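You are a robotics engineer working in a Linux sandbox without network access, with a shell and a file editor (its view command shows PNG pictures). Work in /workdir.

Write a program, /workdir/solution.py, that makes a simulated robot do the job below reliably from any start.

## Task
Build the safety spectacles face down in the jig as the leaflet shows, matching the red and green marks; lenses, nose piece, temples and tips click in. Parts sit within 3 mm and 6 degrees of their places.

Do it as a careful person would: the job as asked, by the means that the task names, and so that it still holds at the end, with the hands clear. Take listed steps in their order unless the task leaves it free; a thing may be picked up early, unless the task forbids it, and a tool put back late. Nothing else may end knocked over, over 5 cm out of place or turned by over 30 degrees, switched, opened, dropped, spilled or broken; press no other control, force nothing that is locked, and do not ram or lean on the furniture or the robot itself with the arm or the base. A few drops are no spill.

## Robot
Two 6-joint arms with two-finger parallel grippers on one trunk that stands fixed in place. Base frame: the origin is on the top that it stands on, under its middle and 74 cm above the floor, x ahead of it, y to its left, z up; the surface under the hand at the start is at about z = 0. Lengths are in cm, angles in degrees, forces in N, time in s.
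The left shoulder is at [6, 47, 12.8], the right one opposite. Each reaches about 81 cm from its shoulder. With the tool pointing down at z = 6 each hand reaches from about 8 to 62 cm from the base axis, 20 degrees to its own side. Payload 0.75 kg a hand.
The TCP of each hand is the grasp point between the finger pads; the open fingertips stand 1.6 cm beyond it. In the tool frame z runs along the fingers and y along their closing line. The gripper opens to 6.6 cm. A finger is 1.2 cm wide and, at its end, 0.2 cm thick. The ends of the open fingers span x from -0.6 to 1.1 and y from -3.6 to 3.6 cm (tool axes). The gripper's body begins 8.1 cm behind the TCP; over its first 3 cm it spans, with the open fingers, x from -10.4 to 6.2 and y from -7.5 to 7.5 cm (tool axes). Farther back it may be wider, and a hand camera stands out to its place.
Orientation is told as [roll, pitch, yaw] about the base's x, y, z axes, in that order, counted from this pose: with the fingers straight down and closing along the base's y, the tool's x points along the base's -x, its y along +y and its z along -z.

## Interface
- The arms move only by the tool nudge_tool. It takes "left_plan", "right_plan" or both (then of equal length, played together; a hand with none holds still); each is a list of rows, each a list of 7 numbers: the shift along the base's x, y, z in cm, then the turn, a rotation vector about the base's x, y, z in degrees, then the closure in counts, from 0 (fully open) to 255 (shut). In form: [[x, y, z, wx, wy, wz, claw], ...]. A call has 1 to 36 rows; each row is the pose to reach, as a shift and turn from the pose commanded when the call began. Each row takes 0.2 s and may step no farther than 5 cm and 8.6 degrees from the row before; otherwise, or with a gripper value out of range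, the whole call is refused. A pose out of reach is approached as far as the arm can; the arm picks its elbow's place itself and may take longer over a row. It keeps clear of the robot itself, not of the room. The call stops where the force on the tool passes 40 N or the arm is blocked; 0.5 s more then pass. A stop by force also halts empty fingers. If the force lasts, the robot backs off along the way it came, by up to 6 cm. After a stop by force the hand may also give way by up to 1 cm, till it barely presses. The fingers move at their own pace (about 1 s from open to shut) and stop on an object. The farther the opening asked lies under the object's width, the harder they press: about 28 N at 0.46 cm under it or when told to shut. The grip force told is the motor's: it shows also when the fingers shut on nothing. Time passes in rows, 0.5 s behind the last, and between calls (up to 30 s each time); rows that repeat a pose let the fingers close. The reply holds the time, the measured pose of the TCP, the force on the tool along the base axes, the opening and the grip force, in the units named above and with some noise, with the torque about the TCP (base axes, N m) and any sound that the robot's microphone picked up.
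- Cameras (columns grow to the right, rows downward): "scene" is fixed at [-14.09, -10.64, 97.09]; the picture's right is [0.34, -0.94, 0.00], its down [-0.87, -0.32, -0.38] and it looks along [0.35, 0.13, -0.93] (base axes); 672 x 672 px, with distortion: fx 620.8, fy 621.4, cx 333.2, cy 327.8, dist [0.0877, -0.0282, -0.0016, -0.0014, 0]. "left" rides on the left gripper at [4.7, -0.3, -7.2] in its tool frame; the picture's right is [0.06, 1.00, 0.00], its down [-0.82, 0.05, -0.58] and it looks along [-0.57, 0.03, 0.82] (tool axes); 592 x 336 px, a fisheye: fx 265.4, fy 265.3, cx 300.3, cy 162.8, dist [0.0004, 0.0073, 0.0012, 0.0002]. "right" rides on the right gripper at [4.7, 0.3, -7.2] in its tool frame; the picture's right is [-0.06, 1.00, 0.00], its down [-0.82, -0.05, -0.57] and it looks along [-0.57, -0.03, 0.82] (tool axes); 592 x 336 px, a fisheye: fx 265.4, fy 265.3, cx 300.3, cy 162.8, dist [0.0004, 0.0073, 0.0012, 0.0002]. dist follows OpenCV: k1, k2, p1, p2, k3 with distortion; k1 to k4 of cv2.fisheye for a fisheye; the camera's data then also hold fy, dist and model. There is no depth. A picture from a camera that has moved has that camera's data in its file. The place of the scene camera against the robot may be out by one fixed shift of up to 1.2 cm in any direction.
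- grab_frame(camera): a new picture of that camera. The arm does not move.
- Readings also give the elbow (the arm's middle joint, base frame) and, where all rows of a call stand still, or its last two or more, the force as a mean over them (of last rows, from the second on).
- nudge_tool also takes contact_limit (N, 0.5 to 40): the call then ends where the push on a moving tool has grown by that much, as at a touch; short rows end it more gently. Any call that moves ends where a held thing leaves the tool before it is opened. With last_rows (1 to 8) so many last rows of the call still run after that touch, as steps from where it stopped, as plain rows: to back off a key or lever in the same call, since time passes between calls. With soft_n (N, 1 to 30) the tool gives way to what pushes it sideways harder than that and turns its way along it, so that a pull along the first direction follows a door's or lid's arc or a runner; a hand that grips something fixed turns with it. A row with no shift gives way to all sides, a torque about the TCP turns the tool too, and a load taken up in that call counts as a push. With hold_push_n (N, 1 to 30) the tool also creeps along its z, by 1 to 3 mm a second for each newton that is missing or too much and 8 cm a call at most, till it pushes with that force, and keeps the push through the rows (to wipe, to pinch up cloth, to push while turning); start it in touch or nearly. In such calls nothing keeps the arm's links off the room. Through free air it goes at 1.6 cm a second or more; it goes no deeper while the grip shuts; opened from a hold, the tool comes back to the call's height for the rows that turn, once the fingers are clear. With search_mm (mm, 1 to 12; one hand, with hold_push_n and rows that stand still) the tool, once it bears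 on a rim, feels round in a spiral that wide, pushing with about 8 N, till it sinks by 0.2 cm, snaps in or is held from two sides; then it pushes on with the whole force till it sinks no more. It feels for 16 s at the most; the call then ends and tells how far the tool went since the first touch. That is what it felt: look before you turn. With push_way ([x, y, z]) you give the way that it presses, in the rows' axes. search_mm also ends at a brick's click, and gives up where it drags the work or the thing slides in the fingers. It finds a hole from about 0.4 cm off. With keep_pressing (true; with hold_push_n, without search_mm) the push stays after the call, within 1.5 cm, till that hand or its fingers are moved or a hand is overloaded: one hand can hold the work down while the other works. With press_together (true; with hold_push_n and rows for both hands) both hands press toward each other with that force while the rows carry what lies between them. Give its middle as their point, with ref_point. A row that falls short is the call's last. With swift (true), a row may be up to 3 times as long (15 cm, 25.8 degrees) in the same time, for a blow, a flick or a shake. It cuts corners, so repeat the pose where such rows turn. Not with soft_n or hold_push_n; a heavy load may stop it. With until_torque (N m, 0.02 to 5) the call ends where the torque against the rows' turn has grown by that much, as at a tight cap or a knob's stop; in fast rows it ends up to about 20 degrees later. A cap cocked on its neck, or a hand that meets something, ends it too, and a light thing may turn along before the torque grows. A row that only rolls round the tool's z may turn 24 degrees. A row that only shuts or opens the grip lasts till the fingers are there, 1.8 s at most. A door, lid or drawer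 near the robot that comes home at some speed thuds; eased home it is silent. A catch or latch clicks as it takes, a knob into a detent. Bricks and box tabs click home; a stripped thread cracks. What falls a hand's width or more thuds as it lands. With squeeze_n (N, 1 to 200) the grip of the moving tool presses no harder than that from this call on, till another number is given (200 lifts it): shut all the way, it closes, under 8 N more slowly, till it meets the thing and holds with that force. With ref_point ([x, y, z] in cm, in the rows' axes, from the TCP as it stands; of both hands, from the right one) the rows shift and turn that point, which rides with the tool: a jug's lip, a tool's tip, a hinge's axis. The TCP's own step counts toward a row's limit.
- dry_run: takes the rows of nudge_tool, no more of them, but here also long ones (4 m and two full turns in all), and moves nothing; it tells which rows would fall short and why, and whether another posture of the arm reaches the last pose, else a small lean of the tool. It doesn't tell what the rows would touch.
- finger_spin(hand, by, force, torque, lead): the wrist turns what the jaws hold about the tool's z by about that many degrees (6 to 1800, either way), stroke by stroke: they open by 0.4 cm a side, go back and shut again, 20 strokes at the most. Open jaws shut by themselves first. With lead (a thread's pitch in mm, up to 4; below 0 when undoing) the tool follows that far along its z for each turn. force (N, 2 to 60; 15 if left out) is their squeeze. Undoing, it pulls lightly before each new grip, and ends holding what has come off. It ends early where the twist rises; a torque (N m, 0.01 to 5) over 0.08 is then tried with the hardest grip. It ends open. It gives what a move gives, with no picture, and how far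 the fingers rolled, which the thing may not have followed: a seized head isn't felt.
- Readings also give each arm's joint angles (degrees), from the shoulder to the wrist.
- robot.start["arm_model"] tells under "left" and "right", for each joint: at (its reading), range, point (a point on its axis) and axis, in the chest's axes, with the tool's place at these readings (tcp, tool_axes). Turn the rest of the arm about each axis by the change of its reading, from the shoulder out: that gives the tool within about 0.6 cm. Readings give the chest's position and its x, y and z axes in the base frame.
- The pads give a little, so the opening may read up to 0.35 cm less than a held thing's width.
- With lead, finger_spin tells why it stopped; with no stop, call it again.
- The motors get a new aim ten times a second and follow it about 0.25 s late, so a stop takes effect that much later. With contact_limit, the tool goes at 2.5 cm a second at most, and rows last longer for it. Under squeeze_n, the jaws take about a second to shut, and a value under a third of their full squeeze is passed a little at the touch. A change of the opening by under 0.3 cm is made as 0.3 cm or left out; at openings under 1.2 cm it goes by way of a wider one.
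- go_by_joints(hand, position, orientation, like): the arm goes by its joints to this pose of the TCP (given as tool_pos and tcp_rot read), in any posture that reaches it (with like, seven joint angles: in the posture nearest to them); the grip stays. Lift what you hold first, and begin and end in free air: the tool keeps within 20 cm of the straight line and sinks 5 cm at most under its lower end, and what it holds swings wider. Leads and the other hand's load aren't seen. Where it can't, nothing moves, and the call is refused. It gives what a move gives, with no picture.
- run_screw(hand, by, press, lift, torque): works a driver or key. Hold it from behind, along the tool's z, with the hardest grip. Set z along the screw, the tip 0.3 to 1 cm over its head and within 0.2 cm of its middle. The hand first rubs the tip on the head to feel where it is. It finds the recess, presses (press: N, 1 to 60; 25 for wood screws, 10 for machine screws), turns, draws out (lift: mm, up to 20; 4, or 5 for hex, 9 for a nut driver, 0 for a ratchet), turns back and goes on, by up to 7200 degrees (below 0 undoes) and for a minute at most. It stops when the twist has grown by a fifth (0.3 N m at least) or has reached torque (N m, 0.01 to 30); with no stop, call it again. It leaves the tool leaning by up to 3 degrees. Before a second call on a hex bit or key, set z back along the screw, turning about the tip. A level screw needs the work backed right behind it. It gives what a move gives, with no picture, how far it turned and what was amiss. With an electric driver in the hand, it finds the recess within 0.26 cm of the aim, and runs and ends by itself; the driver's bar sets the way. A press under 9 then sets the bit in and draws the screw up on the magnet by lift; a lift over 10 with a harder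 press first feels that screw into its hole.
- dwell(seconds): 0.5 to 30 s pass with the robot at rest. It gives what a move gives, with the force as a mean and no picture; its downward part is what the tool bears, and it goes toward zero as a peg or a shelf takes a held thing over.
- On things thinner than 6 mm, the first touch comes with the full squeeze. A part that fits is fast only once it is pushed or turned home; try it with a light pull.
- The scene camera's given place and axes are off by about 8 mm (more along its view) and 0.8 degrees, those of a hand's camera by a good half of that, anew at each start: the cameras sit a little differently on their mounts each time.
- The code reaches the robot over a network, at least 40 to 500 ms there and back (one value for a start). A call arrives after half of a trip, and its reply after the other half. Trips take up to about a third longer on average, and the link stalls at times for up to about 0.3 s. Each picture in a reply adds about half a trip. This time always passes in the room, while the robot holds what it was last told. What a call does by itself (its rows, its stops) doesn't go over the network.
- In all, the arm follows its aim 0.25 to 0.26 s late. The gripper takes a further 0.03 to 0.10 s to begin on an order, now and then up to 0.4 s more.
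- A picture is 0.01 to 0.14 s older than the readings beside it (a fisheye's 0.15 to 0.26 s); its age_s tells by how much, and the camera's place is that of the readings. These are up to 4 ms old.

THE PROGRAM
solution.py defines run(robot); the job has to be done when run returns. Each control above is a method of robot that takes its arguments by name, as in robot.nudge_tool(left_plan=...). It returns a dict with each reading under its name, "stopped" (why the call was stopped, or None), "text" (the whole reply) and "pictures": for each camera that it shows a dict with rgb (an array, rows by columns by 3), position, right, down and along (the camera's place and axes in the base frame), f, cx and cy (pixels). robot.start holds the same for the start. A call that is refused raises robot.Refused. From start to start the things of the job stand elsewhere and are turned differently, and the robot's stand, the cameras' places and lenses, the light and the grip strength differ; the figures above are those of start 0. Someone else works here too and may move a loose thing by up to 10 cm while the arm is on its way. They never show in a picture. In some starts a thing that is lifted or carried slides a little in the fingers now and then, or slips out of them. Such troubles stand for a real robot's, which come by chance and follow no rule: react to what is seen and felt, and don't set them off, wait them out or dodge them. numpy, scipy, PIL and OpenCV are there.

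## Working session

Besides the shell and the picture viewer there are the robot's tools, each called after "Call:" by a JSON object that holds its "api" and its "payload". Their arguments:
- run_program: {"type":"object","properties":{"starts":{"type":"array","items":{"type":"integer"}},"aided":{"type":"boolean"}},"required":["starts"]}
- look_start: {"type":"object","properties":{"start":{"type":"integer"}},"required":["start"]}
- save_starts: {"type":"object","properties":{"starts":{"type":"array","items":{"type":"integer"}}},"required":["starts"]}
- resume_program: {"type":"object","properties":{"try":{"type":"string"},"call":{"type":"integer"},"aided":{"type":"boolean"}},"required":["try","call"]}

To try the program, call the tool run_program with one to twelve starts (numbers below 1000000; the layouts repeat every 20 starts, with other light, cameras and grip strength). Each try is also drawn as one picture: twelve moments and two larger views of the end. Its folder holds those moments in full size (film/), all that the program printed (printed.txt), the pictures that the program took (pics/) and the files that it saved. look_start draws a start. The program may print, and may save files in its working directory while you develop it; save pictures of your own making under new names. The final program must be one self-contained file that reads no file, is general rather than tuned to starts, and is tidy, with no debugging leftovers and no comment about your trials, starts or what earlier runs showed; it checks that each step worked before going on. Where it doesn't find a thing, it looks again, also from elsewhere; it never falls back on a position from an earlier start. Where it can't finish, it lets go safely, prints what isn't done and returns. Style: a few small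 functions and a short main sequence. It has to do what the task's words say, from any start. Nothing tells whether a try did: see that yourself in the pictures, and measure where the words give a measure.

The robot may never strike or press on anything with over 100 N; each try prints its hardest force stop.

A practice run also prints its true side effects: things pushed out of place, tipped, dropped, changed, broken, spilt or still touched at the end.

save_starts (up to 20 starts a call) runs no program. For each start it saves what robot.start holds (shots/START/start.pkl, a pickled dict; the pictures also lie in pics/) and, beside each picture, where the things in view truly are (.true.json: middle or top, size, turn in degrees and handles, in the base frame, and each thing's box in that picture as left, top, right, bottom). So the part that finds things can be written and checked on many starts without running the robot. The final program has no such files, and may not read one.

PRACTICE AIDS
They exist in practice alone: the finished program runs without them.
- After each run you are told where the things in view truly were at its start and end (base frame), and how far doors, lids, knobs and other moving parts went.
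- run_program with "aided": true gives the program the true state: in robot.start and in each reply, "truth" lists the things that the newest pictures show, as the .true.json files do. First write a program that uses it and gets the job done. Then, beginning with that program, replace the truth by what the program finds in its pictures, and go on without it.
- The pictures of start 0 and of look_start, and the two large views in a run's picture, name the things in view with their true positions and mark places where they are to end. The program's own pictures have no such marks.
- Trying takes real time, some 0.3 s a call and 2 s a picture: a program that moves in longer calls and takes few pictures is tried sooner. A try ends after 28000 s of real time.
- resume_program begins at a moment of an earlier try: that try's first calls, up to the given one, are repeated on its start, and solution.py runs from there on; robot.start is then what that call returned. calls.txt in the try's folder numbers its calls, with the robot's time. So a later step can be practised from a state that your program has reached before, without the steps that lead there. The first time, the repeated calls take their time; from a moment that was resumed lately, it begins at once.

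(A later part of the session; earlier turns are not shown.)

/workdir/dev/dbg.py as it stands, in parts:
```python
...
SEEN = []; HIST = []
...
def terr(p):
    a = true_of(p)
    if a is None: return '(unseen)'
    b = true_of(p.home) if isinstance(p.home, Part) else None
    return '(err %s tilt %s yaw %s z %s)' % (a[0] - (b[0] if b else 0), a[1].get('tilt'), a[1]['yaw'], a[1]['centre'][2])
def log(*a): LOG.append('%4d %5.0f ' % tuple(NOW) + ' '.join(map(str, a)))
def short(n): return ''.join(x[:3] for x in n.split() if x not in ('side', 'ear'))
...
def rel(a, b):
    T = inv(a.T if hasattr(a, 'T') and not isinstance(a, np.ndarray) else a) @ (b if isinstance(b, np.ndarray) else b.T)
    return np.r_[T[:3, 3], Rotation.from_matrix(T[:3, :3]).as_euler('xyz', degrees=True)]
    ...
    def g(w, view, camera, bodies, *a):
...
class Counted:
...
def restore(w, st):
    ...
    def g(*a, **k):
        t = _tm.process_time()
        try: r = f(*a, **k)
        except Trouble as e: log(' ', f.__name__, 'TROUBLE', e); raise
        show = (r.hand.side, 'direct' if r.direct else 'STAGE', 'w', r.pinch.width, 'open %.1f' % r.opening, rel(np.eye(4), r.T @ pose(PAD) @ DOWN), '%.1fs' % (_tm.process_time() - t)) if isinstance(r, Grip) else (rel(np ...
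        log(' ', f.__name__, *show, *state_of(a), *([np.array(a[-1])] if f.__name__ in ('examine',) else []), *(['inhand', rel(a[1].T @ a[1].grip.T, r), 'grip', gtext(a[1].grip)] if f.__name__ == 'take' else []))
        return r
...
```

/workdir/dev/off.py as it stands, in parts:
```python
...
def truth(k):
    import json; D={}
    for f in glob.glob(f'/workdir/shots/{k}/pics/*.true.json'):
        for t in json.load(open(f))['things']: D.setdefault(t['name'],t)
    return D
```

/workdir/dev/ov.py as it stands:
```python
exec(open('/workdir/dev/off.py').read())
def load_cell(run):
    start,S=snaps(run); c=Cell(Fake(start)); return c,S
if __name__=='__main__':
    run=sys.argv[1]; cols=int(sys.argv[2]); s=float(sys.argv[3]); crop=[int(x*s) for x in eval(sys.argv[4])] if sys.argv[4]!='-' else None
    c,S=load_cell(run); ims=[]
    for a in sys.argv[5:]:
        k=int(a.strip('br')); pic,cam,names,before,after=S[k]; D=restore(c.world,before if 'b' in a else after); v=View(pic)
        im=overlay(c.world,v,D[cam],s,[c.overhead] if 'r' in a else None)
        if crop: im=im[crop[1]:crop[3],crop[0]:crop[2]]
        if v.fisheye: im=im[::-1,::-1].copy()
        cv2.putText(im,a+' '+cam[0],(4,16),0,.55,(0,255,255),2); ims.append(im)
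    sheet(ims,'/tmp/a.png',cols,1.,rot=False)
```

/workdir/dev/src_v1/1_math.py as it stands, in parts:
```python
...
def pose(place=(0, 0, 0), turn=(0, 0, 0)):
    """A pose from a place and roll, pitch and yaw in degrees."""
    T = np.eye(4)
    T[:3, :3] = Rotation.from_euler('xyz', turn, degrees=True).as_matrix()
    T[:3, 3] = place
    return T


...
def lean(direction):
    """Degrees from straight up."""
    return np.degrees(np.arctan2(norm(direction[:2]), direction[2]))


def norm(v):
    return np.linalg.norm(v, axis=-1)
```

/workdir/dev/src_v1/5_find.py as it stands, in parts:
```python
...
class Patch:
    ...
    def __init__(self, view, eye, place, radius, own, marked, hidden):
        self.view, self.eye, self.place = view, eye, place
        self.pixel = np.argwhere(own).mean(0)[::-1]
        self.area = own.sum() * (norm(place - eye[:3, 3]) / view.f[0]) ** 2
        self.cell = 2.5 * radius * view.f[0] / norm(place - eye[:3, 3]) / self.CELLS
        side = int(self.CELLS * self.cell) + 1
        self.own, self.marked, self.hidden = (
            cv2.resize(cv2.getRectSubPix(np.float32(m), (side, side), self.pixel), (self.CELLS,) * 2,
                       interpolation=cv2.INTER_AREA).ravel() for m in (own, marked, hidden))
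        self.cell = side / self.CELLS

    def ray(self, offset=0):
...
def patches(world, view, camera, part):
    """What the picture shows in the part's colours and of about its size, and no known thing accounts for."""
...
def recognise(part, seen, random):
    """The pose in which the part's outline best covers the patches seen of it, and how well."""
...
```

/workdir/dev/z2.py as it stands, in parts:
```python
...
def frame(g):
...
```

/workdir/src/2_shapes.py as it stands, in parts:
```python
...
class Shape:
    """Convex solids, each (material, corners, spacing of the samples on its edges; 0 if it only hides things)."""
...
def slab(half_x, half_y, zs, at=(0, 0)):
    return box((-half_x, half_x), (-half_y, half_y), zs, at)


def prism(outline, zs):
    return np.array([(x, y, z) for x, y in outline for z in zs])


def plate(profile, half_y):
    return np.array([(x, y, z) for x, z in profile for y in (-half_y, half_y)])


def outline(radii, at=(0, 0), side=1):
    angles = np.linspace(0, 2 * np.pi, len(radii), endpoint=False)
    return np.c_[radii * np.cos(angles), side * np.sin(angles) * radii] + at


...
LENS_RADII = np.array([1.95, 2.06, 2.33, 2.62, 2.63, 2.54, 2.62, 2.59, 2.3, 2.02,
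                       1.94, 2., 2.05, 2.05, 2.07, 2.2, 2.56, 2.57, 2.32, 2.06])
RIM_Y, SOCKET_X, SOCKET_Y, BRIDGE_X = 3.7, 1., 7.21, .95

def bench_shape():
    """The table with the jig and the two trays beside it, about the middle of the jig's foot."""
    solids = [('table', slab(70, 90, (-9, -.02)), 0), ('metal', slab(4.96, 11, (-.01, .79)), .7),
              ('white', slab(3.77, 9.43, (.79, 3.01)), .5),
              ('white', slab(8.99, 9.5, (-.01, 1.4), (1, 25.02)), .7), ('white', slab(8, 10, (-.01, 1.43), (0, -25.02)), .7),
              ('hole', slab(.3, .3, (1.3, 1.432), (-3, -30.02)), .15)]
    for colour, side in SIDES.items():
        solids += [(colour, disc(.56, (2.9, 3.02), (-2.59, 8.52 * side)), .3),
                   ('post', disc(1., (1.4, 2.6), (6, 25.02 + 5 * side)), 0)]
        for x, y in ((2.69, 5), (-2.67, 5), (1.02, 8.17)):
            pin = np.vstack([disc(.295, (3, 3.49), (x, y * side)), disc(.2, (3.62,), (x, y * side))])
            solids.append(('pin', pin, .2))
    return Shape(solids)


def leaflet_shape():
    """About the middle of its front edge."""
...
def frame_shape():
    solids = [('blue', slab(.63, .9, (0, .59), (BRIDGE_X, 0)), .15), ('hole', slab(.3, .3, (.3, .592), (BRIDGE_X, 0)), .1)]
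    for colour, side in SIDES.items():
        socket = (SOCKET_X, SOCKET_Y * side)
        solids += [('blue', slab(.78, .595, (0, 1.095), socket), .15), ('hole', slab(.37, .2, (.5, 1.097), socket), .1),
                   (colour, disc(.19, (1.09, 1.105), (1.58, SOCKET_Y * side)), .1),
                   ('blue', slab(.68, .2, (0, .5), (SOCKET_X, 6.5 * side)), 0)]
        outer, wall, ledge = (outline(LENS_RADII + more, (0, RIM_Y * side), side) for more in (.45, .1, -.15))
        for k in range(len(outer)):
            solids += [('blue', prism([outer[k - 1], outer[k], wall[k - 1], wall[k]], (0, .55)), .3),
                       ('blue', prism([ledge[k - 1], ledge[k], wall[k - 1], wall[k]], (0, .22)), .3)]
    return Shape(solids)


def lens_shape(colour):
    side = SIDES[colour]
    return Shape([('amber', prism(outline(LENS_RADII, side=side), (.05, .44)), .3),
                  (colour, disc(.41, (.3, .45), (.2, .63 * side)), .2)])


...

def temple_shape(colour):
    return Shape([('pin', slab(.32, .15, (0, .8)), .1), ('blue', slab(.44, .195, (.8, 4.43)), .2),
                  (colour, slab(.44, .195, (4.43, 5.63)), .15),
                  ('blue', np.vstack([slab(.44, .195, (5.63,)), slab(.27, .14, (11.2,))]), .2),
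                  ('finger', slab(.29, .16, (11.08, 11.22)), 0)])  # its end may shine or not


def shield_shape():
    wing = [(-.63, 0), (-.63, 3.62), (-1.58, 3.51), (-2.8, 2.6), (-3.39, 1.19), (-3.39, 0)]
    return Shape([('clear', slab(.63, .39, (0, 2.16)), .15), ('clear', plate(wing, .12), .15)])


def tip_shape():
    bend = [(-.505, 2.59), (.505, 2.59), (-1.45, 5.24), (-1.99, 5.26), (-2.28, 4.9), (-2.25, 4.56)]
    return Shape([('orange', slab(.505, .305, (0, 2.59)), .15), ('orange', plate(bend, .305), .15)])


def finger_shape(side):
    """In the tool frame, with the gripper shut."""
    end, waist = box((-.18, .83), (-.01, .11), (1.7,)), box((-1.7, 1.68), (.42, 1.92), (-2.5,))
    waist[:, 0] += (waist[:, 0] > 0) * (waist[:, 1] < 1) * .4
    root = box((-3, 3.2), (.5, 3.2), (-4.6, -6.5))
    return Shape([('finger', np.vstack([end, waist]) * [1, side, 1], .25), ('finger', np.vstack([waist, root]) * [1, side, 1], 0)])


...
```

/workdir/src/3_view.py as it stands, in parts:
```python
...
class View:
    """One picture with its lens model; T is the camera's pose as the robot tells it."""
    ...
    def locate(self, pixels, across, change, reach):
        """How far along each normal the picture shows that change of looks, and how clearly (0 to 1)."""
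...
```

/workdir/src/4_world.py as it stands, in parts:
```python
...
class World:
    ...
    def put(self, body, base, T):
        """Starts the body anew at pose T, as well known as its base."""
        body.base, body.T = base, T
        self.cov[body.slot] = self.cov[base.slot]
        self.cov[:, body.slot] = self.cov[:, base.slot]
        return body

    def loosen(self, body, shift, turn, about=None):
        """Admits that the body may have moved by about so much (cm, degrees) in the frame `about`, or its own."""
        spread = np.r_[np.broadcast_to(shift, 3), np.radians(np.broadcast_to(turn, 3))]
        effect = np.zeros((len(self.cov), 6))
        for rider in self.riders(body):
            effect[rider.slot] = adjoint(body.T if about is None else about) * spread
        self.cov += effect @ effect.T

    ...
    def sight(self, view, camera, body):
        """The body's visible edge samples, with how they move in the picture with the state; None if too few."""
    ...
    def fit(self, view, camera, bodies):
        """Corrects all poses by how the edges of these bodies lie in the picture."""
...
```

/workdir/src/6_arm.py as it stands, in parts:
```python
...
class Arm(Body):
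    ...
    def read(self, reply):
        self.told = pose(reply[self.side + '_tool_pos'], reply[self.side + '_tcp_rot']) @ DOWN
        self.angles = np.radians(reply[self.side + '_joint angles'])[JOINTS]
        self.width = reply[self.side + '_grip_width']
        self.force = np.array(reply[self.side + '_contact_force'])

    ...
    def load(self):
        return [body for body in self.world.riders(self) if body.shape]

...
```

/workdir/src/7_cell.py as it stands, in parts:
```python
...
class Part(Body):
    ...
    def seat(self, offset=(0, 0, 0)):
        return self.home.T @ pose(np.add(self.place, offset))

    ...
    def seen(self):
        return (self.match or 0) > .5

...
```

```bash
cd /workdir; awk '$1>=1636' runs/029_start11/log.txt | cut -c1-230 | head -90
```

```text
1636  2047    look 260 r 0.8s ben:0.93 redtip:0.96  |redtip moved [-0.    0.01  0.1  -0.13 -0.87  0.  ] |fra moved [-0.07 -0.05  0.07  0.01  0.08  0.11]
1636  2047   take redtip [  3.81 -39.8   -7.95   0.35  -6.38  -0.47] (err [-0.64 -0.13  0.03] tilt 4 yaw -90.0 z 7.5) inhand [ 0.08 -0.03 -0.06 -0.34 -0.33  0.76] grip right direct w1.01 open 2.4 [  0.    0.3   1.   -0.  -50.   90
1641  2074   face l True far 25 az 160 el 38
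1646  2078    look 261 r 0.1s ben:0.98 redtip:0.96  |redtip moved [ 0.01  0.01 -0.    0.   -0.11 -0.15] |fra moved [ 0.03 -0.01  0.03  0.02 -0.14 -0.03]
1647  2078    look 262 l 1.2s ben:0.95 fra:0.97 redtip:0.97  |redtip moved [ 0.02 -0.03  0.4  -1.44 -4.16 -3.48] |fra moved [-0.06  0.    0.04 -0.01  0.1   0.2 ]
1655  2088     sink 7 off [-0.01  0.11  0.02] F [2. 1. 1.] lead [-0.18 -0.36 -0.28]
1656  2088    look 263 r 0.1s ben:0.98 redtip:0.94  |redtip moved [-0.06 -0.1  -0.25  0.79  2.51 -0.31] |fra moved [-0.08 -0.11 -0.21 -0.06  0.13  0.15]
1657  2088    look 264 l 0.6s ben:0.95 fra:0.97 redtip:1.00  |redtip moved [-0.01 -0.02 -0.02 -0.17  0.03  0.07] |fra moved [-0.    0.    0.    0.01  0.03  0.05]
1665  2098     sink 8 off [ 0.   -0.04 -0.16] F [-1. -4.  0.] lead [-0.06 -0.31  0.21]
1665  2098   hover redtip [ 0.   -0.04  1.75  1.89  2.47 -0.06] (err [0.01 0.09 0.  ] tilt 6 yaw -86.0 z 17.3)
1671  2103     sink 6 off [0.11 0.05 0.02] F [2. 2. 3.] lead [-0.43 -0.16 -0.34]
1692  2124    !! snap None
1692  2124     sink 21 off [0.11 0.09 0.47] F [ 7.  6. 21.] lead [-1.5  -0.68 -4.07]
1693  2125   enter True redtip [ 0.16 -0.01  0.03  2.52  1.28 -0.18] (err [ 0.09 -0.    0.17] tilt 3 yaw -87.0 z 15.5)
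1697  2130   let_go r w2.39 redtip [ 0.16 -0.01  0.03  2.52  1.28 -0.18] (err [ 0.19 -0.1   0.07] tilt 1 yaw -89.0 z 15.5) redtem [-0.02  0.    0.01 -0.08  0.08  0.03] (err [0.18 0.02 0.03] tilt 0 yaw -90.0 z 8.9)
1698  2130    look 265 r 0.2s ben:0.98  |fra moved [ 0.06  0.01 -0.13  0.01 -0.32  0.23]
1699  2130    look 266 l 0.7s ben:0.93 fra:0.97  |fra moved [ 0.01 -0.03 -0.01  0.01  0.09  0.31]
1699  2130 END redtip True [-0.01  0.   -0.01  0.03 -0.23  0.01] (err [-0.05  0.03  0.01] tilt 1 yaw -89.0 z 15.5) frame [-0.01 -0.12  0.05 -0.09  0.57  0.73] (err [-0.19 -0.14 -0.03] tilt 0 yaw -89.0 z 3.6)
1699  2130 MARK gretip0
1708  2160    look 267 r 0.9s ben:0.93 fra:0.46 gretip:0.98  |gretip moved [ 0.09  0.14  0.21 -0.07  0.07 -0.29]
1710  2162    look 268 r 0.9s ben:0.97 fra:0.86 gretip:0.94  |gretip moved [ 0.04 -0.01  0.03  0.   -0.03 -0.03]
1716  2170    go True 6 [-0.09  0.05 -0.   -0.15 -0.22  0.26] [-2. -1. -1.]
1721  2175    look 269 r 0.8s ben:0.89 gretip:0.96  |gretip moved [-0.02  0.05  0.06 -0.08 -0.67 -0.17] |fra moved [-0.05  0.01  0.01 -0.02  0.02  0.02]
1721  2175   take gretip [  3.79 -20.13  -7.37   0.34  -6.66   0.39] (err [-0.35 -0.26  0.07] tilt 5 yaw -90.0 z 8.0) inhand [-0.04 -0.04 -0.04 -0.32 -0.44  0.46] grip right direct w1.01 open 2.4 [  0.    0.3   1.   -0.  -50.   90
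1727  2201   face l True far 22 az 141 el 24
1728  2201    look 270 r 0.3s ben:0.98 fra:1.00 gretip:0.96  |gretip moved [ 0.01  0.01 -0.   -0.02 -0.12 -0.05] |fra moved [-0.14 -0.13 -0.13 -0.19 -0.04  0.17]
1729  2201    look 271 l 0.2s ben:0.96 gretip:1.00  |gretip moved [ 0.12 -0.05  0.06 -0.07 -0.05 -0.15] |fra moved [ 0.12  0.02  0.01  0.03  0.07 -0.07]
1733  2206     sink 3 off [0.1  0.02 0.02] F [2. 1. 2.] lead [-0.39 -0.03  0.02]
1734  2206    look 272 r 0.3s ben:0.99 fra:1.00 gretip:0.97  |gretip moved [-0.   -0.    0.    0.02 -0.03 -0.15] |fra moved [ 0.01 -0.    0.01 -0.   -0.04 -0.05]
1735  2206    look 273 l 0.2s ben:0.97 gretip:0.81  |gretip moved [-0.01 -0.04 -0.   -0.09  0.    0.  ] |fra moved [-0.01 -0.02 -0.    0.01  0.04 -0.05]
1749  2221     sink 14 off [-0.04 -0.06 -0.01] F [1. 1. 2.] lead [-0.24 -0.28 -0.22]
1749  2221   hover gretip [-0.04 -0.06  1.9   0.11 -0.13 -0.27] (err [ 0.04 -0.13  0.02] tilt 5 yaw -90.0 z 17.4)
1753  2224     sink 4 off [0.05 0.07 0.44] F [1. 1. 7.] lead [-0.04 -0.13 -0.36]
1754  2225   enter False gretip [ 0.07  0.06  1.68  0.74  0.29 -0.85] (err [ 0.06 -0.13  0.  ] tilt 5 yaw -90.0 z 17.2)
1758  2229    look 274 r 0.2s ben:0.98 fra:1.00 gretip:0.91  |gretip moved [ 0.   -0.    0.   -0.05 -0.05 -0.14] |fra moved [ 0.   -0.01  0.01 -0.02 -0.09  0.08]
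1759  2229    look 275 l 0.2s ben:0.92 gretip:0.94  |gretip moved [ 0.01 -0.02  0.05 -0.12 -0.07 -0.01] |fra moved [0.01 0.02 0.01 0.01 0.   0.04]
1764  2235     sink 4 off [ 0.04  0.01 -0.  ] F [1. 0. 2.] lead [-0.38 -0.1  -1.75]
1765  2235    look 276 r 0.3s ben:1.00 fra:1.00 gretip:0.94  |gretip moved [ 0.   -0.    0.    0.09 -0.08 -0.07] |fra moved [-0.   -0.01  0.01  0.04  0.04 -0.03]
1766  2235    look 277 l 0.2s ben:0.94 gretip:0.96  |gretip moved [-0.01 -0.02 -0.   -0.27 -0.04  0.05] |fra moved [-0.01 -0.   -0.   -0.01 -0.01 -0.01]
1775  2245     sink 9 off [-0.11  0.01 -0.04] F [1. 1. 3.] lead [-0.38 -0.12 -1.8 ]
1775  2245   hover gretip [-0.11  0.01  1.87  0.33 -0.52 -0.26] (err [ 0.05 -0.08  0.08] tilt 4 yaw -89.0 z 17.3)
1782  2252     sink 7 off [0.06 0.16 0.45] F [0. 0. 9.] lead [ 0.04 -0.33 -0.83]
1783  2253   enter False gretip [ 0.16  0.03  1.71  0.65 -0.3  -0.85] (err [ 0.12 -0.17  0.02] tilt 4 yaw -90.0 z 17.2)
1786  2255    look 278 r 0.3s ben:0.99 fra:1.00 gretip:0.93  |gretip moved [ 0.   -0.01  0.01 -0.31 -0.13 -0.08] |fra moved [ 0.01 -0.02  0.01  0.02 -0.06  0.1 ]
1787  2255    look 279 l 0.2s ben:0.96 gretip:1.00  |gretip moved [ 0.01 -0.01  0.03 -0.05 -0.02 -0.02] |fra moved [ 0.01  0.01  0.   -0.03  0.02  0.04]
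1795  2264     sink 7 off [-0.03  0.   -0.09] F [0. 1. 2.] lead [ 0.11 -0.2  -1.92]
1796  2264    look 280 r 0.3s ben:0.98 fra:1.00 gretip:0.94  |gretip moved [ 0.    0.   -0.    0.18 -0.03 -0.13] |fra moved [ 0.01 -0.01  0.02 -0.01  0.02 -0.01]
1797  2264    look 281 l 0.2s ben:0.96 gretip:0.89  |gretip moved [-0.01  0.01 -0.01 -0.14 -0.02  0.06] |fra moved [-0.01  0.03 -0.01  0.02  0.01  0.01]
1809  2277     sink 12 off [-0.04  0.03  0.01] F [1. 0. 2.] lead [-0.14 -0.24 -1.9 ]
1809  2277   hover gretip [-0.04  0.09  1.92  1.29 -0.34 -0.03] (err [ 0.02 -0.05  0.03] tilt 4 yaw -89.0 z 17.4)
1815  2283     sink 6 off [0.07 0.17 0.44] F [-0. -1.  7.] lead [ 0.11 -0.25 -0.63]
1816  2284   enter False gretip [ 0.06  0.2   1.68  1.93  0.12 -0.51] (err [ 0.05  0.04 -0.  ] tilt 3 yaw -89.0 z 17.2)
1820  2287    look 282 r 0.3s ben:0.99 fra:1.00 gretip:0.97  |gretip moved [ 0.    0.01 -0.    0.16 -0.02 -0.1 ] |fra moved [-0.02 -0.03 -0.01 -0.01 -0.05 -0.06]
1821  2287    look 283 l 0.2s ben:0.93 gretip:1.00  |gretip moved [ 0.01 -0.06  0.05 -0.21 -0.08 -0.03] |fra moved [ 0.02 -0.06  0.02 -0.   -0.03 -0.01]
1827  2294     sink 5 off [ 0.1  -0.01 -0.  ] F [0. 0. 2.] lead [-0.45 -0.07 -1.86]
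1828  2294    look 284 r 0.3s ben:0.98 fra:0.95 gretip:1.00  |gretip moved [ 0.    0.01 -0.    0.48 -0.   -0.04] |fra moved [ 0.04 -0.    0.01  0.04  0.01 -0.07]
1829  2294    look 285 l 0.2s ben:0.94 gretip:0.96  |gretip moved [ 0.   -0.02 -0.01 -0.3  -0.02  0.04] |fra moved [ 0.   -0.01  0.   -0.02 -0.01 -0.01]
1838  2304     sink 9 off [-0.04  0.02  0.03] F [-1. -1.  2.] lead [-0.16 -0.18 -1.76]
1838  2304   hover gretip [-0.04 -0.04  1.94  0.14 -0.01 -0.28] (err [ 0.03 -0.13  0.05] tilt 5 yaw -89.0 z 17.4)
1844  2310     sink 6 off [ 0.05 -0.09  0.01] F [2. 1. 2.] lead [-0.24  0.06 -0.21]
1856  2322    !! snap None
1856  2322     sink 12 off [0.05 0.1  0.5 ] F [ 3.  1. 14.] lead [-0.49 -0.37 -1.8 ]
1857  2323   enter True gretip [-0.01 -0.13 -0.02  1.07 -0.57 -0.61] (err [-0.08 -0.15  0.09] tilt 2 yaw -90.0 z 15.4)
1861  2328   let_go r w2.39 gretip [-0.01 -0.13 -0.02  1.07 -0.57 -0.61] (err [-0.08 -0.15  0.09] tilt 1 yaw -90.0 z 15.4) gretem [-0.02 -0.01 -0.01 -0.03  0.13 -0.09] (err [ 0.12 -0.01  0.03] tilt 0 yaw -88.0 z 8.9)
1862  2328    look 286 r 0.4s ben:0.99 fra:0.87 gretem:0.16  |fra moved [ 0.02  0.13 -0.08  0.12 -0.29 -0.84]
1863  2328    look 287 l 0.2s ben:0.93  |fra moved [-0.    0.   -0.    0.06 -0.06  0.01]
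1863  2328 END gretip True [-0.01  0.   -0.01  0.06 -0.25  0.02] (err [-0.1   0.01  0.1 ] tilt 1 yaw -90.0 z 15.4) frame [ 0.03 -0.14  0.05  0.11  0.12  0.01] (err [-0.14 -0.27 -0.03] tilt 0 yaw -91.0 z 3.6)
1870  2366 FINAL fra True [ 0.03 -0.14  0.05  0.11  0.12  0.01]
1870  2366 FINAL redlen True [-0.01 -0.02 -0.06  0.35 -0.33  0.24]
1870  2366 FINAL grelen True [-0.02  0.02 -0.03 -0.03 -0.14  0.12]
1870  2366 FINAL nospie True [-0.    0.01  0.05  0.26  0.15  0.09]
1870  2366 FINAL gretem True [-0.02 -0.01 -0.01 -0.04  0.12 -0.07]
1870  2366 FINAL redtem True [-0.02  0.01  0.01 -0.03  0.05  0.26]
1870  2366 FINAL greshi True [ 0.02  0.02  0.02  0.35 -1.82  2.33]
1870  2366 FINAL redshi True [ 0.02  0.03  0.02  1.55 -1.09 -2.  ]
1870  2366 FINAL redtip True [ 0.   -0.01 -0.01 -0.1  -0.34  0.14]
1870  2366 FINAL gretip True [-0.01  0.   -0.01  0.06 -0.25  0.02]
```

```bash
cd /workdir; cp -r src dev/src_v2; cat dev/rect.py dev/r2.py; grep -n "look" runs/029_start11/log.txt | awk '$2>=175 && $2<=260' | cut -c1-200 | head -12; python dev/ov.py 029_start11 2 3 "(170,60,430,230)" 22 22r 23 23r
```

```text
exec(open('/workdir/dev/ov.py').read().split("if __name__")[0])
def rect(c,S,k,name,plane,xs,zs,s=110):
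    pic,cam,names,before,after=S[k]; D=restore(c.world,after); v=View(pic); b=D[name]
    X,Z=np.meshgrid(np.arange(xs[0],xs[1],1/s),np.arange(zs[1],zs[0],-1/s))
    P=plane(X,Z); px=v.project(apply(inv(D[cam].T)@b.T,P)).astype(np.float32)
    im=cv2.remap(np.ascontiguousarray(np.asarray(pic['rgb'])[...,::-1]),px,None,cv2.INTER_CUBIC)
    im=np.uint8(255*(im/255.)**.7)
    for x in np.arange(np.ceil(xs[0]*2)/2,xs[1],.5):
        for z in np.arange(np.ceil(zs[0]*2)/2,zs[1],.5):
            cv2.drawMarker(im,(int((x-xs[0])*s),int((zs[1]-z)*s)),(255,255,0) if x%1==0 and z%1==0 else (255,255,255),cv2.MARKER_CROSS,9 if x or z else 25,1)
    cv2.putText(im,str(k),(4,16),0,.55,(0,255,255),2); return im
if __name__=='__main__':
    c,S=load_cell('029_start11')
    f=lambda X,Z: np.stack([X,X*0-.305,Z],-1)
    ims=[rect(c,S,k,n,f,(-2.8,1.2),(-.5,5.8)) for k,n in ((265,'red side ear tip'),(286,'green side ear tip'),(267,'green side ear tip'),(259,'red side ear tip'))]
    sheet(ims,'/tmp/a.png',4,1.,rot=False)
exec(open('/workdir/dev/rect.py').read().split("if __name__=='__main__':\n    c,S")[0])
c,S=load_cell('029_start11')
fx=lambda y: (lambda X,Z: np.stack([X,X*0+y,Z],-1))
fy=lambda x: (lambda Y,Z: np.stack([Y*0+x,Y,Z],-1))
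L=eval(sys.argv[1])
ims=[rect(c,S,k,n,f,xs,zs,s) for k,n,f,xs,zs,s in L]
sheet(ims,'/tmp/a.png',int(sys.argv[2]),1.,rot=False)
64: 175   208    look 34 r 0.5s ben:0.96 fra:0.98  |fra moved [ 0.01 -0.03 -0.06 -0.43  0.36 -0.  ]
68: 183   237    look 35 l 0.6s ben:1.00 
70: 186   246    look 36 l 0.5s ben:0.98 
72: 186   246    look 37 l 0.0s redlen:0.97 
74: 190   257    look 38 l 0.6s ben:0.85 redlen:0.97  |redlen moved [ 0.17 -0.02  0.25 -1.26 -1.83  0.66]
75: 192   259    look 39 l 0.7s ben:0.86 redlen:0.73  |redlen moved [ 0.02 -0.   -0.03 -0.63  0.56 -0.14]
77: 200   268    look 40 l 0.6s ben:0.88 redlen:0.83  |redlen moved [-0.    0.03  0.15 -1.97  0.36  0.51] |fra moved [-0.03  0.01  0.07 -0.04 -0.03 -0.01]
80: 207   292    look 41 l 0.5s ben:0.95 fra:0.91 redlen:0.96 redshi:0.18  |redlen moved [-0.    0.02  0.02  0.12  0.26  0.17] |fra moved [-0.01  0.05 -0.04  0.41 -0.29  0.13]
81: 208   292    look 42 r 0.6s ben:0.82 fra:0.86 redlen:0.75  |redlen moved [-0.17  0.41  0.37 -0.15 -0.83 -0.53] |fra moved [-0.16  0.32  0.35 -0.97 -1.22 -0.42]
83: 222   307    look 43 l 0.5s ben:0.94 fra:0.85 redlen:0.90  |redlen moved [-0.    0.   -0.   -0.1   0.06  0.1 ] |fra moved [ 0.02  0.01  0.01  0.06  0.03 -0.05]
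84: 223   307    look 44 r 0.4s ben:0.81 fra:0.87 redlen:0.90  |redlen moved [ 0.    0.    0.03  0.26 -0.04  0.03] |fra moved [ 0.01 -0.01  0.01  0.01 -0.19  0.02]
88: 246   330    look 45 l 0.5s ben:0.90 fra:0.81 redlen:0.81  |redlen moved [ 0.    0.01  0.   -0.4   0.07  0.01] |fra moved [ 0.02 -0.    0.   -0.1   0.15  0.06]
```

```bash
cd /workdir; python dev/ov.py 029_start11 2 3 "(170,60,430,230)" 33 33r 34 34r
```

```text
(no output)
```

View /tmp/a.png

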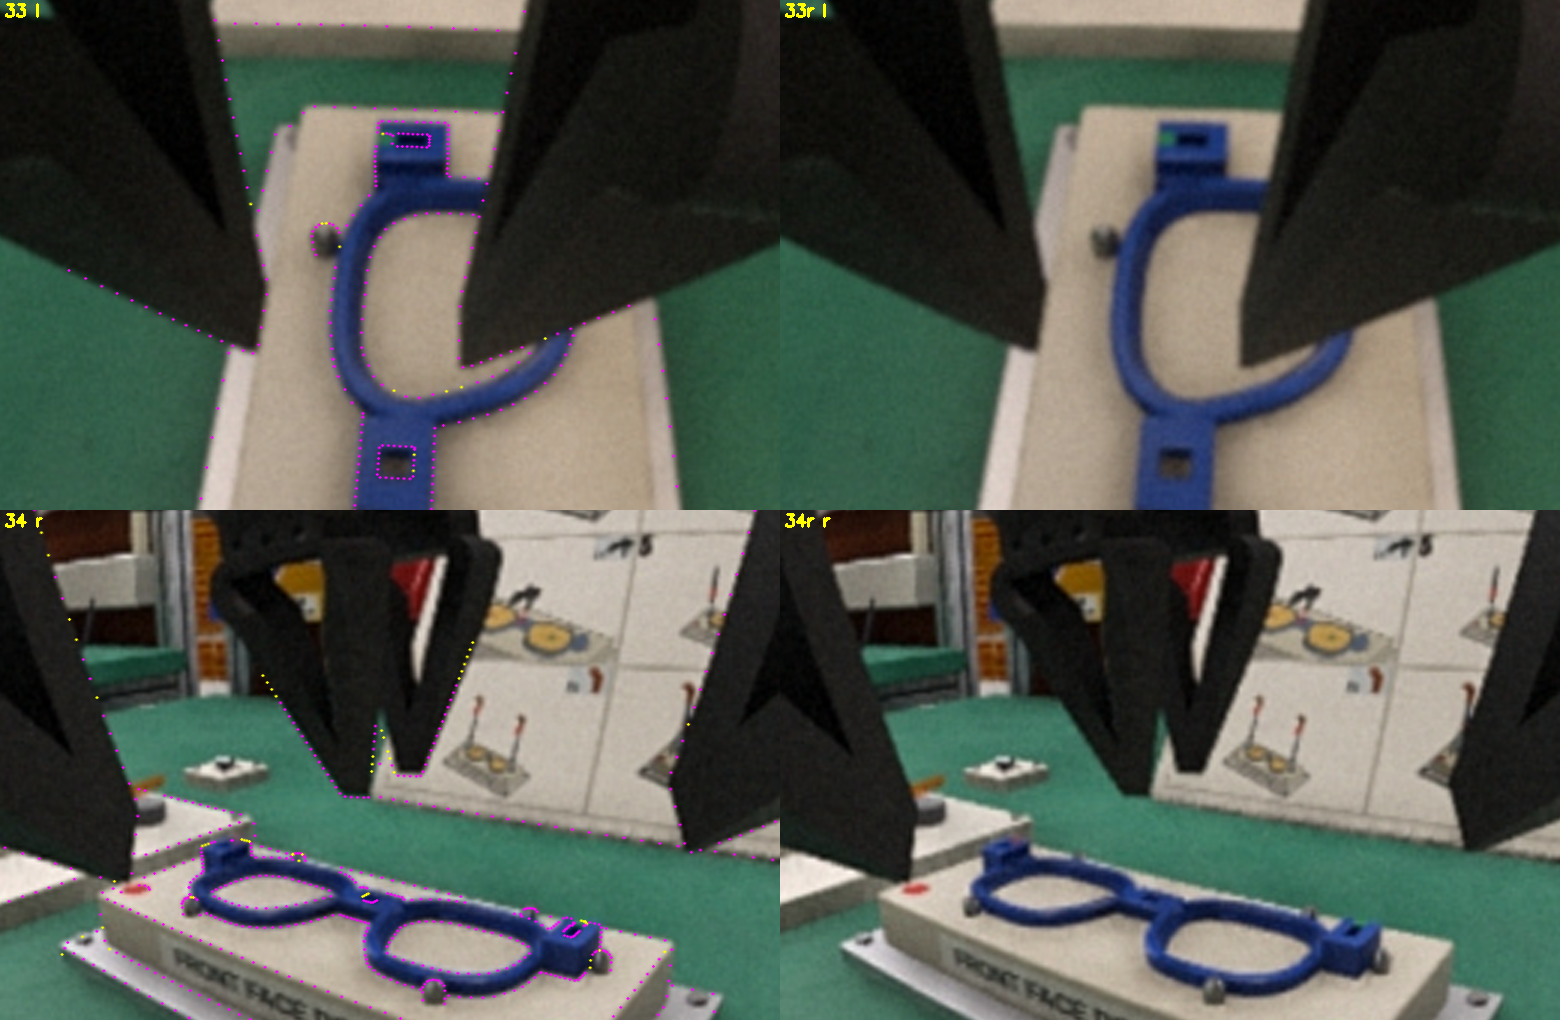

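```bash
cd /workdir; python - <<'E'
import re
p='src/2_shapes.py'; s=open(p).read()
old=s[s.index("        outer, wall, ledge = "):s.index("    return Shape(solids)\n\n\ndef lens_shape")]
new='''        angles = np.radians(np.arange(22.5, 360, 45))
        rim = np.array([prism(outline(LENS_RADII + RO + RW * np.cos(a), (0, RIM_Y * side), side), (RZ + RH * np.sin(a),))
                        for a in angles])
        solids += [('blue', np.vstack([rim[:, k - 1], rim[:, k]]), .3) for k in range(len(LENS_RADII))]
'''
s=s.replace(old,new).replace("def bench_shape","RO, RW, RZ, RH = .15, .31, .3, .31\n\ndef bench_shape")
old=s[s.index("def temple_shape"):s.index("def shield_shape")]
new='''def temple_shape(colour):
    return Shape([('pin', slab(.3, .15, (0, .8)), .1), ('blue', slab(.425, .195, (.8, 4.43)), .2),
                  (colour, slab(.45, .2, (4.43, 5.63)), .15),
                  ('blue', np.vstack([slab(.43, .195, (5.63,)), slab(.265, .15, (9.6,))]), .2),
                  ('blue', slab(.25, .14, (9.6, 11.2)), .15),
                  ('finger', slab(.27, .16, (11.08, 11.22)), 0)])  # its end may shine or not


'''
s=s.replace(old,new)
old=s[s.index("def tip_shape"):s.index("def finger_shape")]
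new='''def tip_shape():
    neck = [(-.5, 1.68), (.5, 1.68), (.41, 2.6), (-.6, 2.55)]
    bend = [(-.6, 2.55), (.41, 2.6), (-1.57, 5.13), (-2.11, 5.14), (-2.39, 4.78), (-2.35, 4.43)]
    return Shape([('orange', slab(.5, .305, (0, 1.68)), .15), *(('orange', plate(p, .305), .15) for p in (neck, bend))])


'''
s=s.replace(old,new)
open(p,'w').write(s)
E
cat > dev/c1.py <<'E'
exec(open('/workdir/dev/ov.py').read().split("if __name__")[0])
import time
sets=[]
for run,ks in (('029_start11',(33,34)),('029_start0',None)):
    c,S=load_cell(run)
    if ks is None:
        L=open(f'/workdir/runs/{run}/log.txt').read().split('\n'); i=[j for j,l in enumerate(L) if 'END fra' in l][0]
        ks=[int(l.split()[3]) for l in L[i-2:i]]
    sets.append((c,S,ks))
def ev(par,show=False):
    global RO,RW,RZ,RH
    RO,RW,RZ,RH=par; m=frame_shape(); tot=[];out=[]
    for c,S,ks in sets:
        c.frame.model=m
        for k in ks:
            pic,cam,names,before,after=S[k]; D=restore(c.world,after); v=View(pic); f=c.frame
            r=rel(f.seat(),f); c.world.put(f,c.bench,f.seat()@pose((r[0],r[1],0),(0,0,r[5]))); c.world.loosen(f,(.1,.1,.001),(.01,.01,.5))
            c.world.fit(v,D[cam],[c.bench,f]); g=c.world.sight(v,D[cam],f); miss,clear=v.locate(g[1],g[2],g[3],2)
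            tot.append(np.average(np.minimum(miss**2,1),weights=g[4]*clear)); a=rel(f.seat(),f)
            c.world.loosen(f,(.1,.1,.1),(1,1,.5)); c.world.fit(v,D[cam],[c.bench,f]); out.append((a[[0,1,5]],rel(f.seat(),f)))
    if show:
        for o in out: print(*o)
    return np.mean(tot)
par=np.array([.15,.31,.3,.31]); best=ev(par,1); print(best)
for st in (.03,.015):
  for it in range(2):
    for i in range(4):
        for d in (st,-st):
            q=par.copy(); q[i]+=d; e=ev(q)
            if e<best: par,best=q,e; break
  print(par.round(3).tolist(),best)
ev(par,1)
E
time python dev/c1.py
```

```text
[-0.03  0.01  0.12] [-0.03  0.04  0.06  0.75 -0.03  0.09]
[-0.05 -0.06  0.16] [-0.05 -0.06 -0.01 -0.14 -0.03  0.1 ]
[-0.02  0.1  -0.19] [-0.03  0.14  0.11  0.43  0.02 -0.14]
[-0.04  0.04 -0.08] [-0.04  0.03 -0.   -0.17  0.07 -0.16]
0.32270448785489964
[0.18, 0.37, 0.24, 0.31] 0.22176749460422415
[0.165, 0.37, 0.24, 0.325] 0.2029633759262681
[-0.03 -0.02  0.11] [-0.03 -0.05 -0.05 -0.04  0.23  0.09]
[ 0.03 -0.02  0.16] [ 0.04 -0.01 -0.01 -0.07 -0.16  0.19]
[-0.04  0.04 -0.08] [-0.04  0.04  0.02  0.48  0.26 -0.11]
[ 0.04  0.07 -0.05] [ 0.05  0.07 -0.01 -0.15 -0.02 -0.04]
real	1m46.478s
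user	3m25.870s
sys	0m4.092s
```

```bash
cd /workdir; python - <<'E'
p='src/2_shapes.py'; s=open(p).read()
s=s.replace("RO, RW, RZ, RH = .15, .31, .3, .31\n\n","").replace("LENS_RADII + RO + RW * np.cos(a)","LENS_RADII + .165 + .36 * np.cos(a)").replace("(RZ + RH * np.sin(a),)","(.275 + .3 * np.sin(a),)")
open(p,'w').write(s)
E
grep -n "look" runs/029_start11/log.txt | awk '$2>=447 && $2<=480' | cut -c1-100; python dev/r2.py "[(k,'red lens',lambda X,Y: np.stack([X,Y,X*0+.44],-1),(-2.8,2.8),(-2.8,2.8),70) for k in (35,36,38,41)]" 4
```

```text
155: 447   523    look 82 r 0.4s ben:0.82 fra:0.89 redlen:0.98  |redlen moved [-0.01 -0.    0.    0.
158: 452   530    look 83 l 0.4s ben:0.96 fra:0.95 redlen:1.00  |fra moved [-0.08  0.03  0.02  0.13 
159: 453   530    look 84 r 0.4s ben:0.81 fra:0.91 redlen:0.97  |fra moved [-0.02  0.    0.02  0.02 
164: 478   556    look 85 l 0.4s ben:0.97 fra:0.90  |fra moved [ 0.01 -0.04  0.    0.05  0.25 -0.12]
```

View /tmp/a.png

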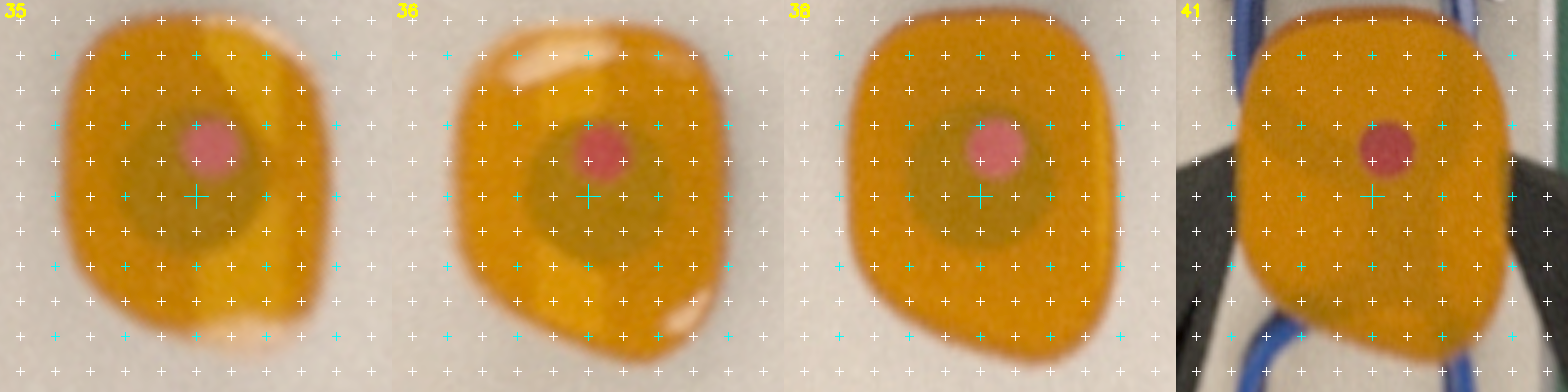

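```bash
cd /workdir; sed -i 's/disc(.41, (.3, .45), (.2, .63 \* side))/disc(.4, (.3, .445), (.2, .66 * side))/' src/2_shapes.py; python - <<'E'
p='/workdir/src/5_find.py'; s=open(p).read()
s=s.replace("        self.cell = side / self.CELLS\n","        self.own, self.cell = np.minimum(2.5 * self.own, 1), side / self.CELLS\n")
open(p,'w').write(s)
E
cut -c1-200 runs/029_start2/log.txt | head -32; cat > dev/f4.py <<'E'
exec(open('/workdir/dev/ov.py').read().split("if __name__")[0])
run=sys.argv[1]; c,S=load_cell(run)
for a in sys.argv[2:]:
    name,*ks=a.split(','); part=[p for p in c.parts if short(p.name)==name][0]; seen=[]
    for k in map(int,ks):
        pic,cam,names,before,after=S[k]; D=restore(c.world,after); v=View(pic); part.shape=None
        P=list(patches(c.world,v,D[cam],part)); print(k,[(p.place,round(p.area,1)) for p in P]); 
        seen.append(min(P,key=lambda p:norm(p.pixel-v.centre)))
    T,a=recognise(part,seen,c.world.random); print(rel(np.eye(4),T),a)
E
python dev/f4.py 029_start2 fra,9,10;  python dev/f4.py 029_start11 redlen,35,36
```

```text
   0     0    look 0 s 0.3s ben:0.86 
   0     0    look 1 l 0.4s lefhan:0.97 ben:0.99 
   0     0    look 2 r 0.5s righan:1.00 ben:0.97 
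   0     0    look 3 s 0.2s lea:0.51 
   0     0    look 4 l 0.0s lea:0.93 
   0     0    look 5 r 0.0s lea:0.78 
   0     0 MARK fra0
   7    26    look 6 l 0.6s ben:0.97 fra:0.99  |fra moved [ 0.64  0.01 -0.02 -0.17 -0.05 -0.38]
  11    30    look 7 l 0.3s ben:0.94 fra:0.95  |fra moved [ 0.09 -0.05  0.1  -0.19 -0.1   0.02]
  17    36    go True 6 [-0.05  0.02  0.02  0.   -0.24  0.06] [ 3. -3. -2.]
  22    41    look 8 l 0.4s ben:0.92 fra:0.91  |fra moved [-0.   -0.03 -0.06 -0.09  0.69  0.1 ]
  22    41   take fra [-2.61 24.82  3.06  0.19 -0.04 -0.34] (err [-0.21  0.01 -0.1 ] tilt 1 yaw -90.0 z 6.7) inhand [-0.05 -0.02 -0.06 -0.69 -0.04  0.18] grip left direct w1.26 open 2.7 [  1.   -0.   
  23    44    !! None stopped in row 5 (left hand): the held thing left the tool; the commanded pose is now the measured one
  23    44 TROUBLE frame the left hand was stopped: stopped in row 5 (left hand): the held thing left the tool; the commanded pose is now the measured one
  23    44 END fra False [-1.32 21.6   4.74 -1.18 -0.91 -0.68] (err [-0.23 -1.29  5.27] tilt 0 yaw -91.0 z 3.0) frame [-1.32 21.6   4.74 -1.18 -0.91 -0.68] (err [-0.23 -1.29  5.27] tilt 0 yaw -91.0 z 
  27    49 MARK fra1
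  29    54   face l True far 29 az 78 el 69
  30    54    look 9 l 0.3s ben:0.99 gretip:0.32 
  32    64   face l True far 29 az -179 el 69
  33    64    look 10 l 0.2s ben:0.97 
  33    64   recognise [29.51 20.13  2.4  -0.86 -0.12 -0.86] 0.37 fra [-1.32 21.59  4.74 -1.19 -0.92 -0.66] (err [-0.23 -1.32  5.27] tilt 0 yaw -91.0 z 3.0)
  33    64   examine False fra [-1.32 21.59  4.74 -1.19 -0.92 -0.66] (err [-0.23 -1.32  5.27] tilt 0 yaw -91.0 z 3.0) [29.47 18.7   3.  ]
  36    75    look 11 s 0.1s ben:0.92 
  37    81   face l True far 29 az 122 el 67
  38    81    look 12 l 0.3s ben:0.98 gretip:0.58 
  40    91   face l True far 29 az 18 el 68
  41    91    look 13 l 0.2s ben:0.97 
  41    91   recognise [ 29.38  20.22   2.22   2.11 -14.12  -2.66] 0.42 fra [-1.32 21.59  4.74 -1.2  -0.92 -0.66] (err [-0.24 -1.36  5.27] tilt 0 yaw -91.0 z 3.0)
  41    91   examine False fra [-1.32 21.59  4.74 -1.2  -0.92 -0.66] (err [-0.24 -1.36  5.27] tilt 0 yaw -91.0 z 3.0) [30.9  20.02  1.73]
  42    97   face l True far 28 az 2 el 68
  43    97    look 14 l 0.2s ben:0.99 
  44   100   face l True far 28 az -3 el 67
9 [(array([29.73, 20.42,  2.16]), np.float64(25.2))]
10 [(array([30.5 , 20.18,  1.5 ]), np.float64(22.2))]
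[29.46 20.12  2.14 -1.08  0.28 -0.28] 0.8435524238879502
35 [(array([32.25, 31.93,  2.22]), np.float64(14.8))]
36 [(array([31.98, 31.79,  2.11]), np.float64(15.8)), (array([31.66, 24.53,  2.17]), np.float64(5.5))]
[32.06 31.72  2.37 11.23 -0.45 -3.06] 0.9733879672518708
```

```bash
cd /workdir; python - <<'E'
import glob,pickle,os,re
for d in sorted(glob.glob('runs/*')):
    f=d+'/log.txt'
    txt=''
    for g in (d+'/log.txt',d+'/printed.txt'):
        if os.path.exists(g): txt=open(g).read(); break
    L=[l[:110] for l in txt.split('\n') if 'left the tool' in l and 'TROUBLE' not in l or 'slipped' in l]
    if L: print(d,L[:3])
print(sorted(set(int(d.split('start')[1]) for d in glob.glob('runs/*start*'))))
E
grep -h "moved" runs/02[2-9]_*/log.txt | python -c "
import sys,re,numpy as np
n=0
for l in sys.stdin:
    for m in re.finditer(r'\|(\w+) moved \[(.*?)\]',l):
        v=np.array(m.group(2).split(),float)
        if m.group(1)!='fra' and (np.linalg.norm(v[3:])>6): n+=1; print(l[:24],m.group(1),v.round(1))
" | head -20
```

```text
runs/023_start11 [' 154   238    !! None stopped in row 1 (left hand): the held thing left the tool; the commanded pose is now th']
runs/029_start2 ['  23    44    !! None stopped in row 5 (left hand): the held thing left the tool; the commanded pose is now th']
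[0, 1, 2, 3, 5, 6, 7, 11, 12, 13, 15, 20]
 941     0    look 110 l redlen [ 0.5  0.1 -0.3 -0.3 -9.4  3.5]
  64     0    look 15 l  redlen [-0.  -0.1  0.1 -6.3 -0.2  3.7]
 111     0    look 21 l  redlen [-1.1 -0.2 -1.  -4.7 -6.8  6.3]
 273     0    look 50 l  grelen [ -0.2  -0.    0.1 -13.3   1.9  -9. ]
 334     0    look 57 l  grelen [-0.2 -0.3  0.1 -7.2 -0.8  1. ]
 366   561    look 64 r  gretem [  0.1   0.4  -0.7  -1.4   0.3 -12.2]
 473   716    look 75 r  redtem [-0.2  0.6 -0.7  1.   0.4 -6.1]
 397   665    look 68 r  greshi [-0.   0.4 -0.   9.4  0.2  0. ]
 405   674    look 69 r  greshi [  0.   -0.4   0.1 -10.   -0.2   0.2]
 540   832    look 81 r  redshi [-0.1  1.2 -0.5 10.2 -2.6  3.4]
 548   858    look 82 l  redshi [-0.2 -0.6  1.   4.8  3.1  3.3]
 152   248    look 27 r  redlen [ 0.7  0.5 -0.5 -3.9  4.4 -4.3]
```

```bash
cd /workdir; cat > dev/c2.py <<'E'
exec(open('/workdir/dev/ov.py').read().split("if __name__")[0])
run=sys.argv[1]; c,S=load_cell(run); HI=pickle.load(open(f'/workdir/runs/{run}/truth.pkl','rb'))
calls={int(l.split()[3]):int(l.split()[0]) for l in open(f'/workdir/runs/{run}/log.txt') if l.split()[2:3]==['look']}
for a in sys.argv[2:]:
    name,*ks=a.split(','); part=[p for p in c.parts if short(p.name)==name][0]; ks=list(map(int,ks))
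    D=restore(c.world,S[ks[-1]][4]); print(name,'old',rel(part.seat(),part),'tilt %.1f'%lean(part.T[:3,2]),end=' ')
    c.world.loosen(part,.1,3); c.world.loosen(part.home,.05,.7)
    for it in range(2):
      for k in ks: v=View(S[k][0]); c.world.fit(v,D[S[k][1]],[b for b in c.world.bodies if b.shape and b.tracked])
    SEEN[:]=[t for n,t in HI if n<=calls[ks[-1]]][-1]
    print('new',rel(part.seat(),part),'tilt %.1f'%lean(part.T[:3,2]),'m %.2f'%(part.match or 0),terr(part))
E
python dev/c2.py 029_start11 redtip,263,264 gretip,272,273 gretip,276,277 gretip,280,281 gretip,284,285
```

```text
redtip old [-0.1   0.03  2.62  2.15  2.15 -0.27] tilt 3.4 new [-0.15  0.08  2.6   2.36  5.02  0.44] tilt 6.2 m 1.00 (err [-0.06 -0.04  0.03] tilt 6 yaw -86.0 z 18.1)
gretip old [ 0.   -0.04  2.68 -0.18  0.   -0.52] tilt 0.6 new [-0.05 -0.05  2.67 -5.32  2.26  0.08] tilt 6.2 m 0.91 (err [0.01 0.11 0.05] tilt 5 yaw -90.0 z 18.1)
gretip old [-0.06 -0.06  2.68  0.08 -0.51 -0.38] tilt 0.1 new [-0.1  -0.04  2.67 -4.49  1.62 -1.96] tilt 5.1 m 0.86 (err [0.04 0.1  0.05] tilt 4 yaw -90.0 z 18.1)
gretip old [-0.1  -0.01  2.53  1.16 -0.39  0.32] tilt 1.0 new [ -0.14  -0.02   2.48 -13.56   1.98  -7.9 ] tilt 13.9 m 0.44 (err [ 0.1  0.7 -0.1] tilt 4 yaw -88.0 z 18.0)
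gretip old [-0.01 -0.12  2.65  0.15 -0.2  -0.54] tilt 0.2 new [-0.06 -0.16  2.61 -6.53  2.06 -3.62] tilt 7.2 m 0.97 (err [ 0.01  0.2  -0.01] tilt 5 yaw -89.0 z 18.1)
```

```bash
cd /workdir; python dev/ov.py 029_start11 2 3 "(170,60,430,230)" 280 280r 281 281r
```

```text
(no output)
```

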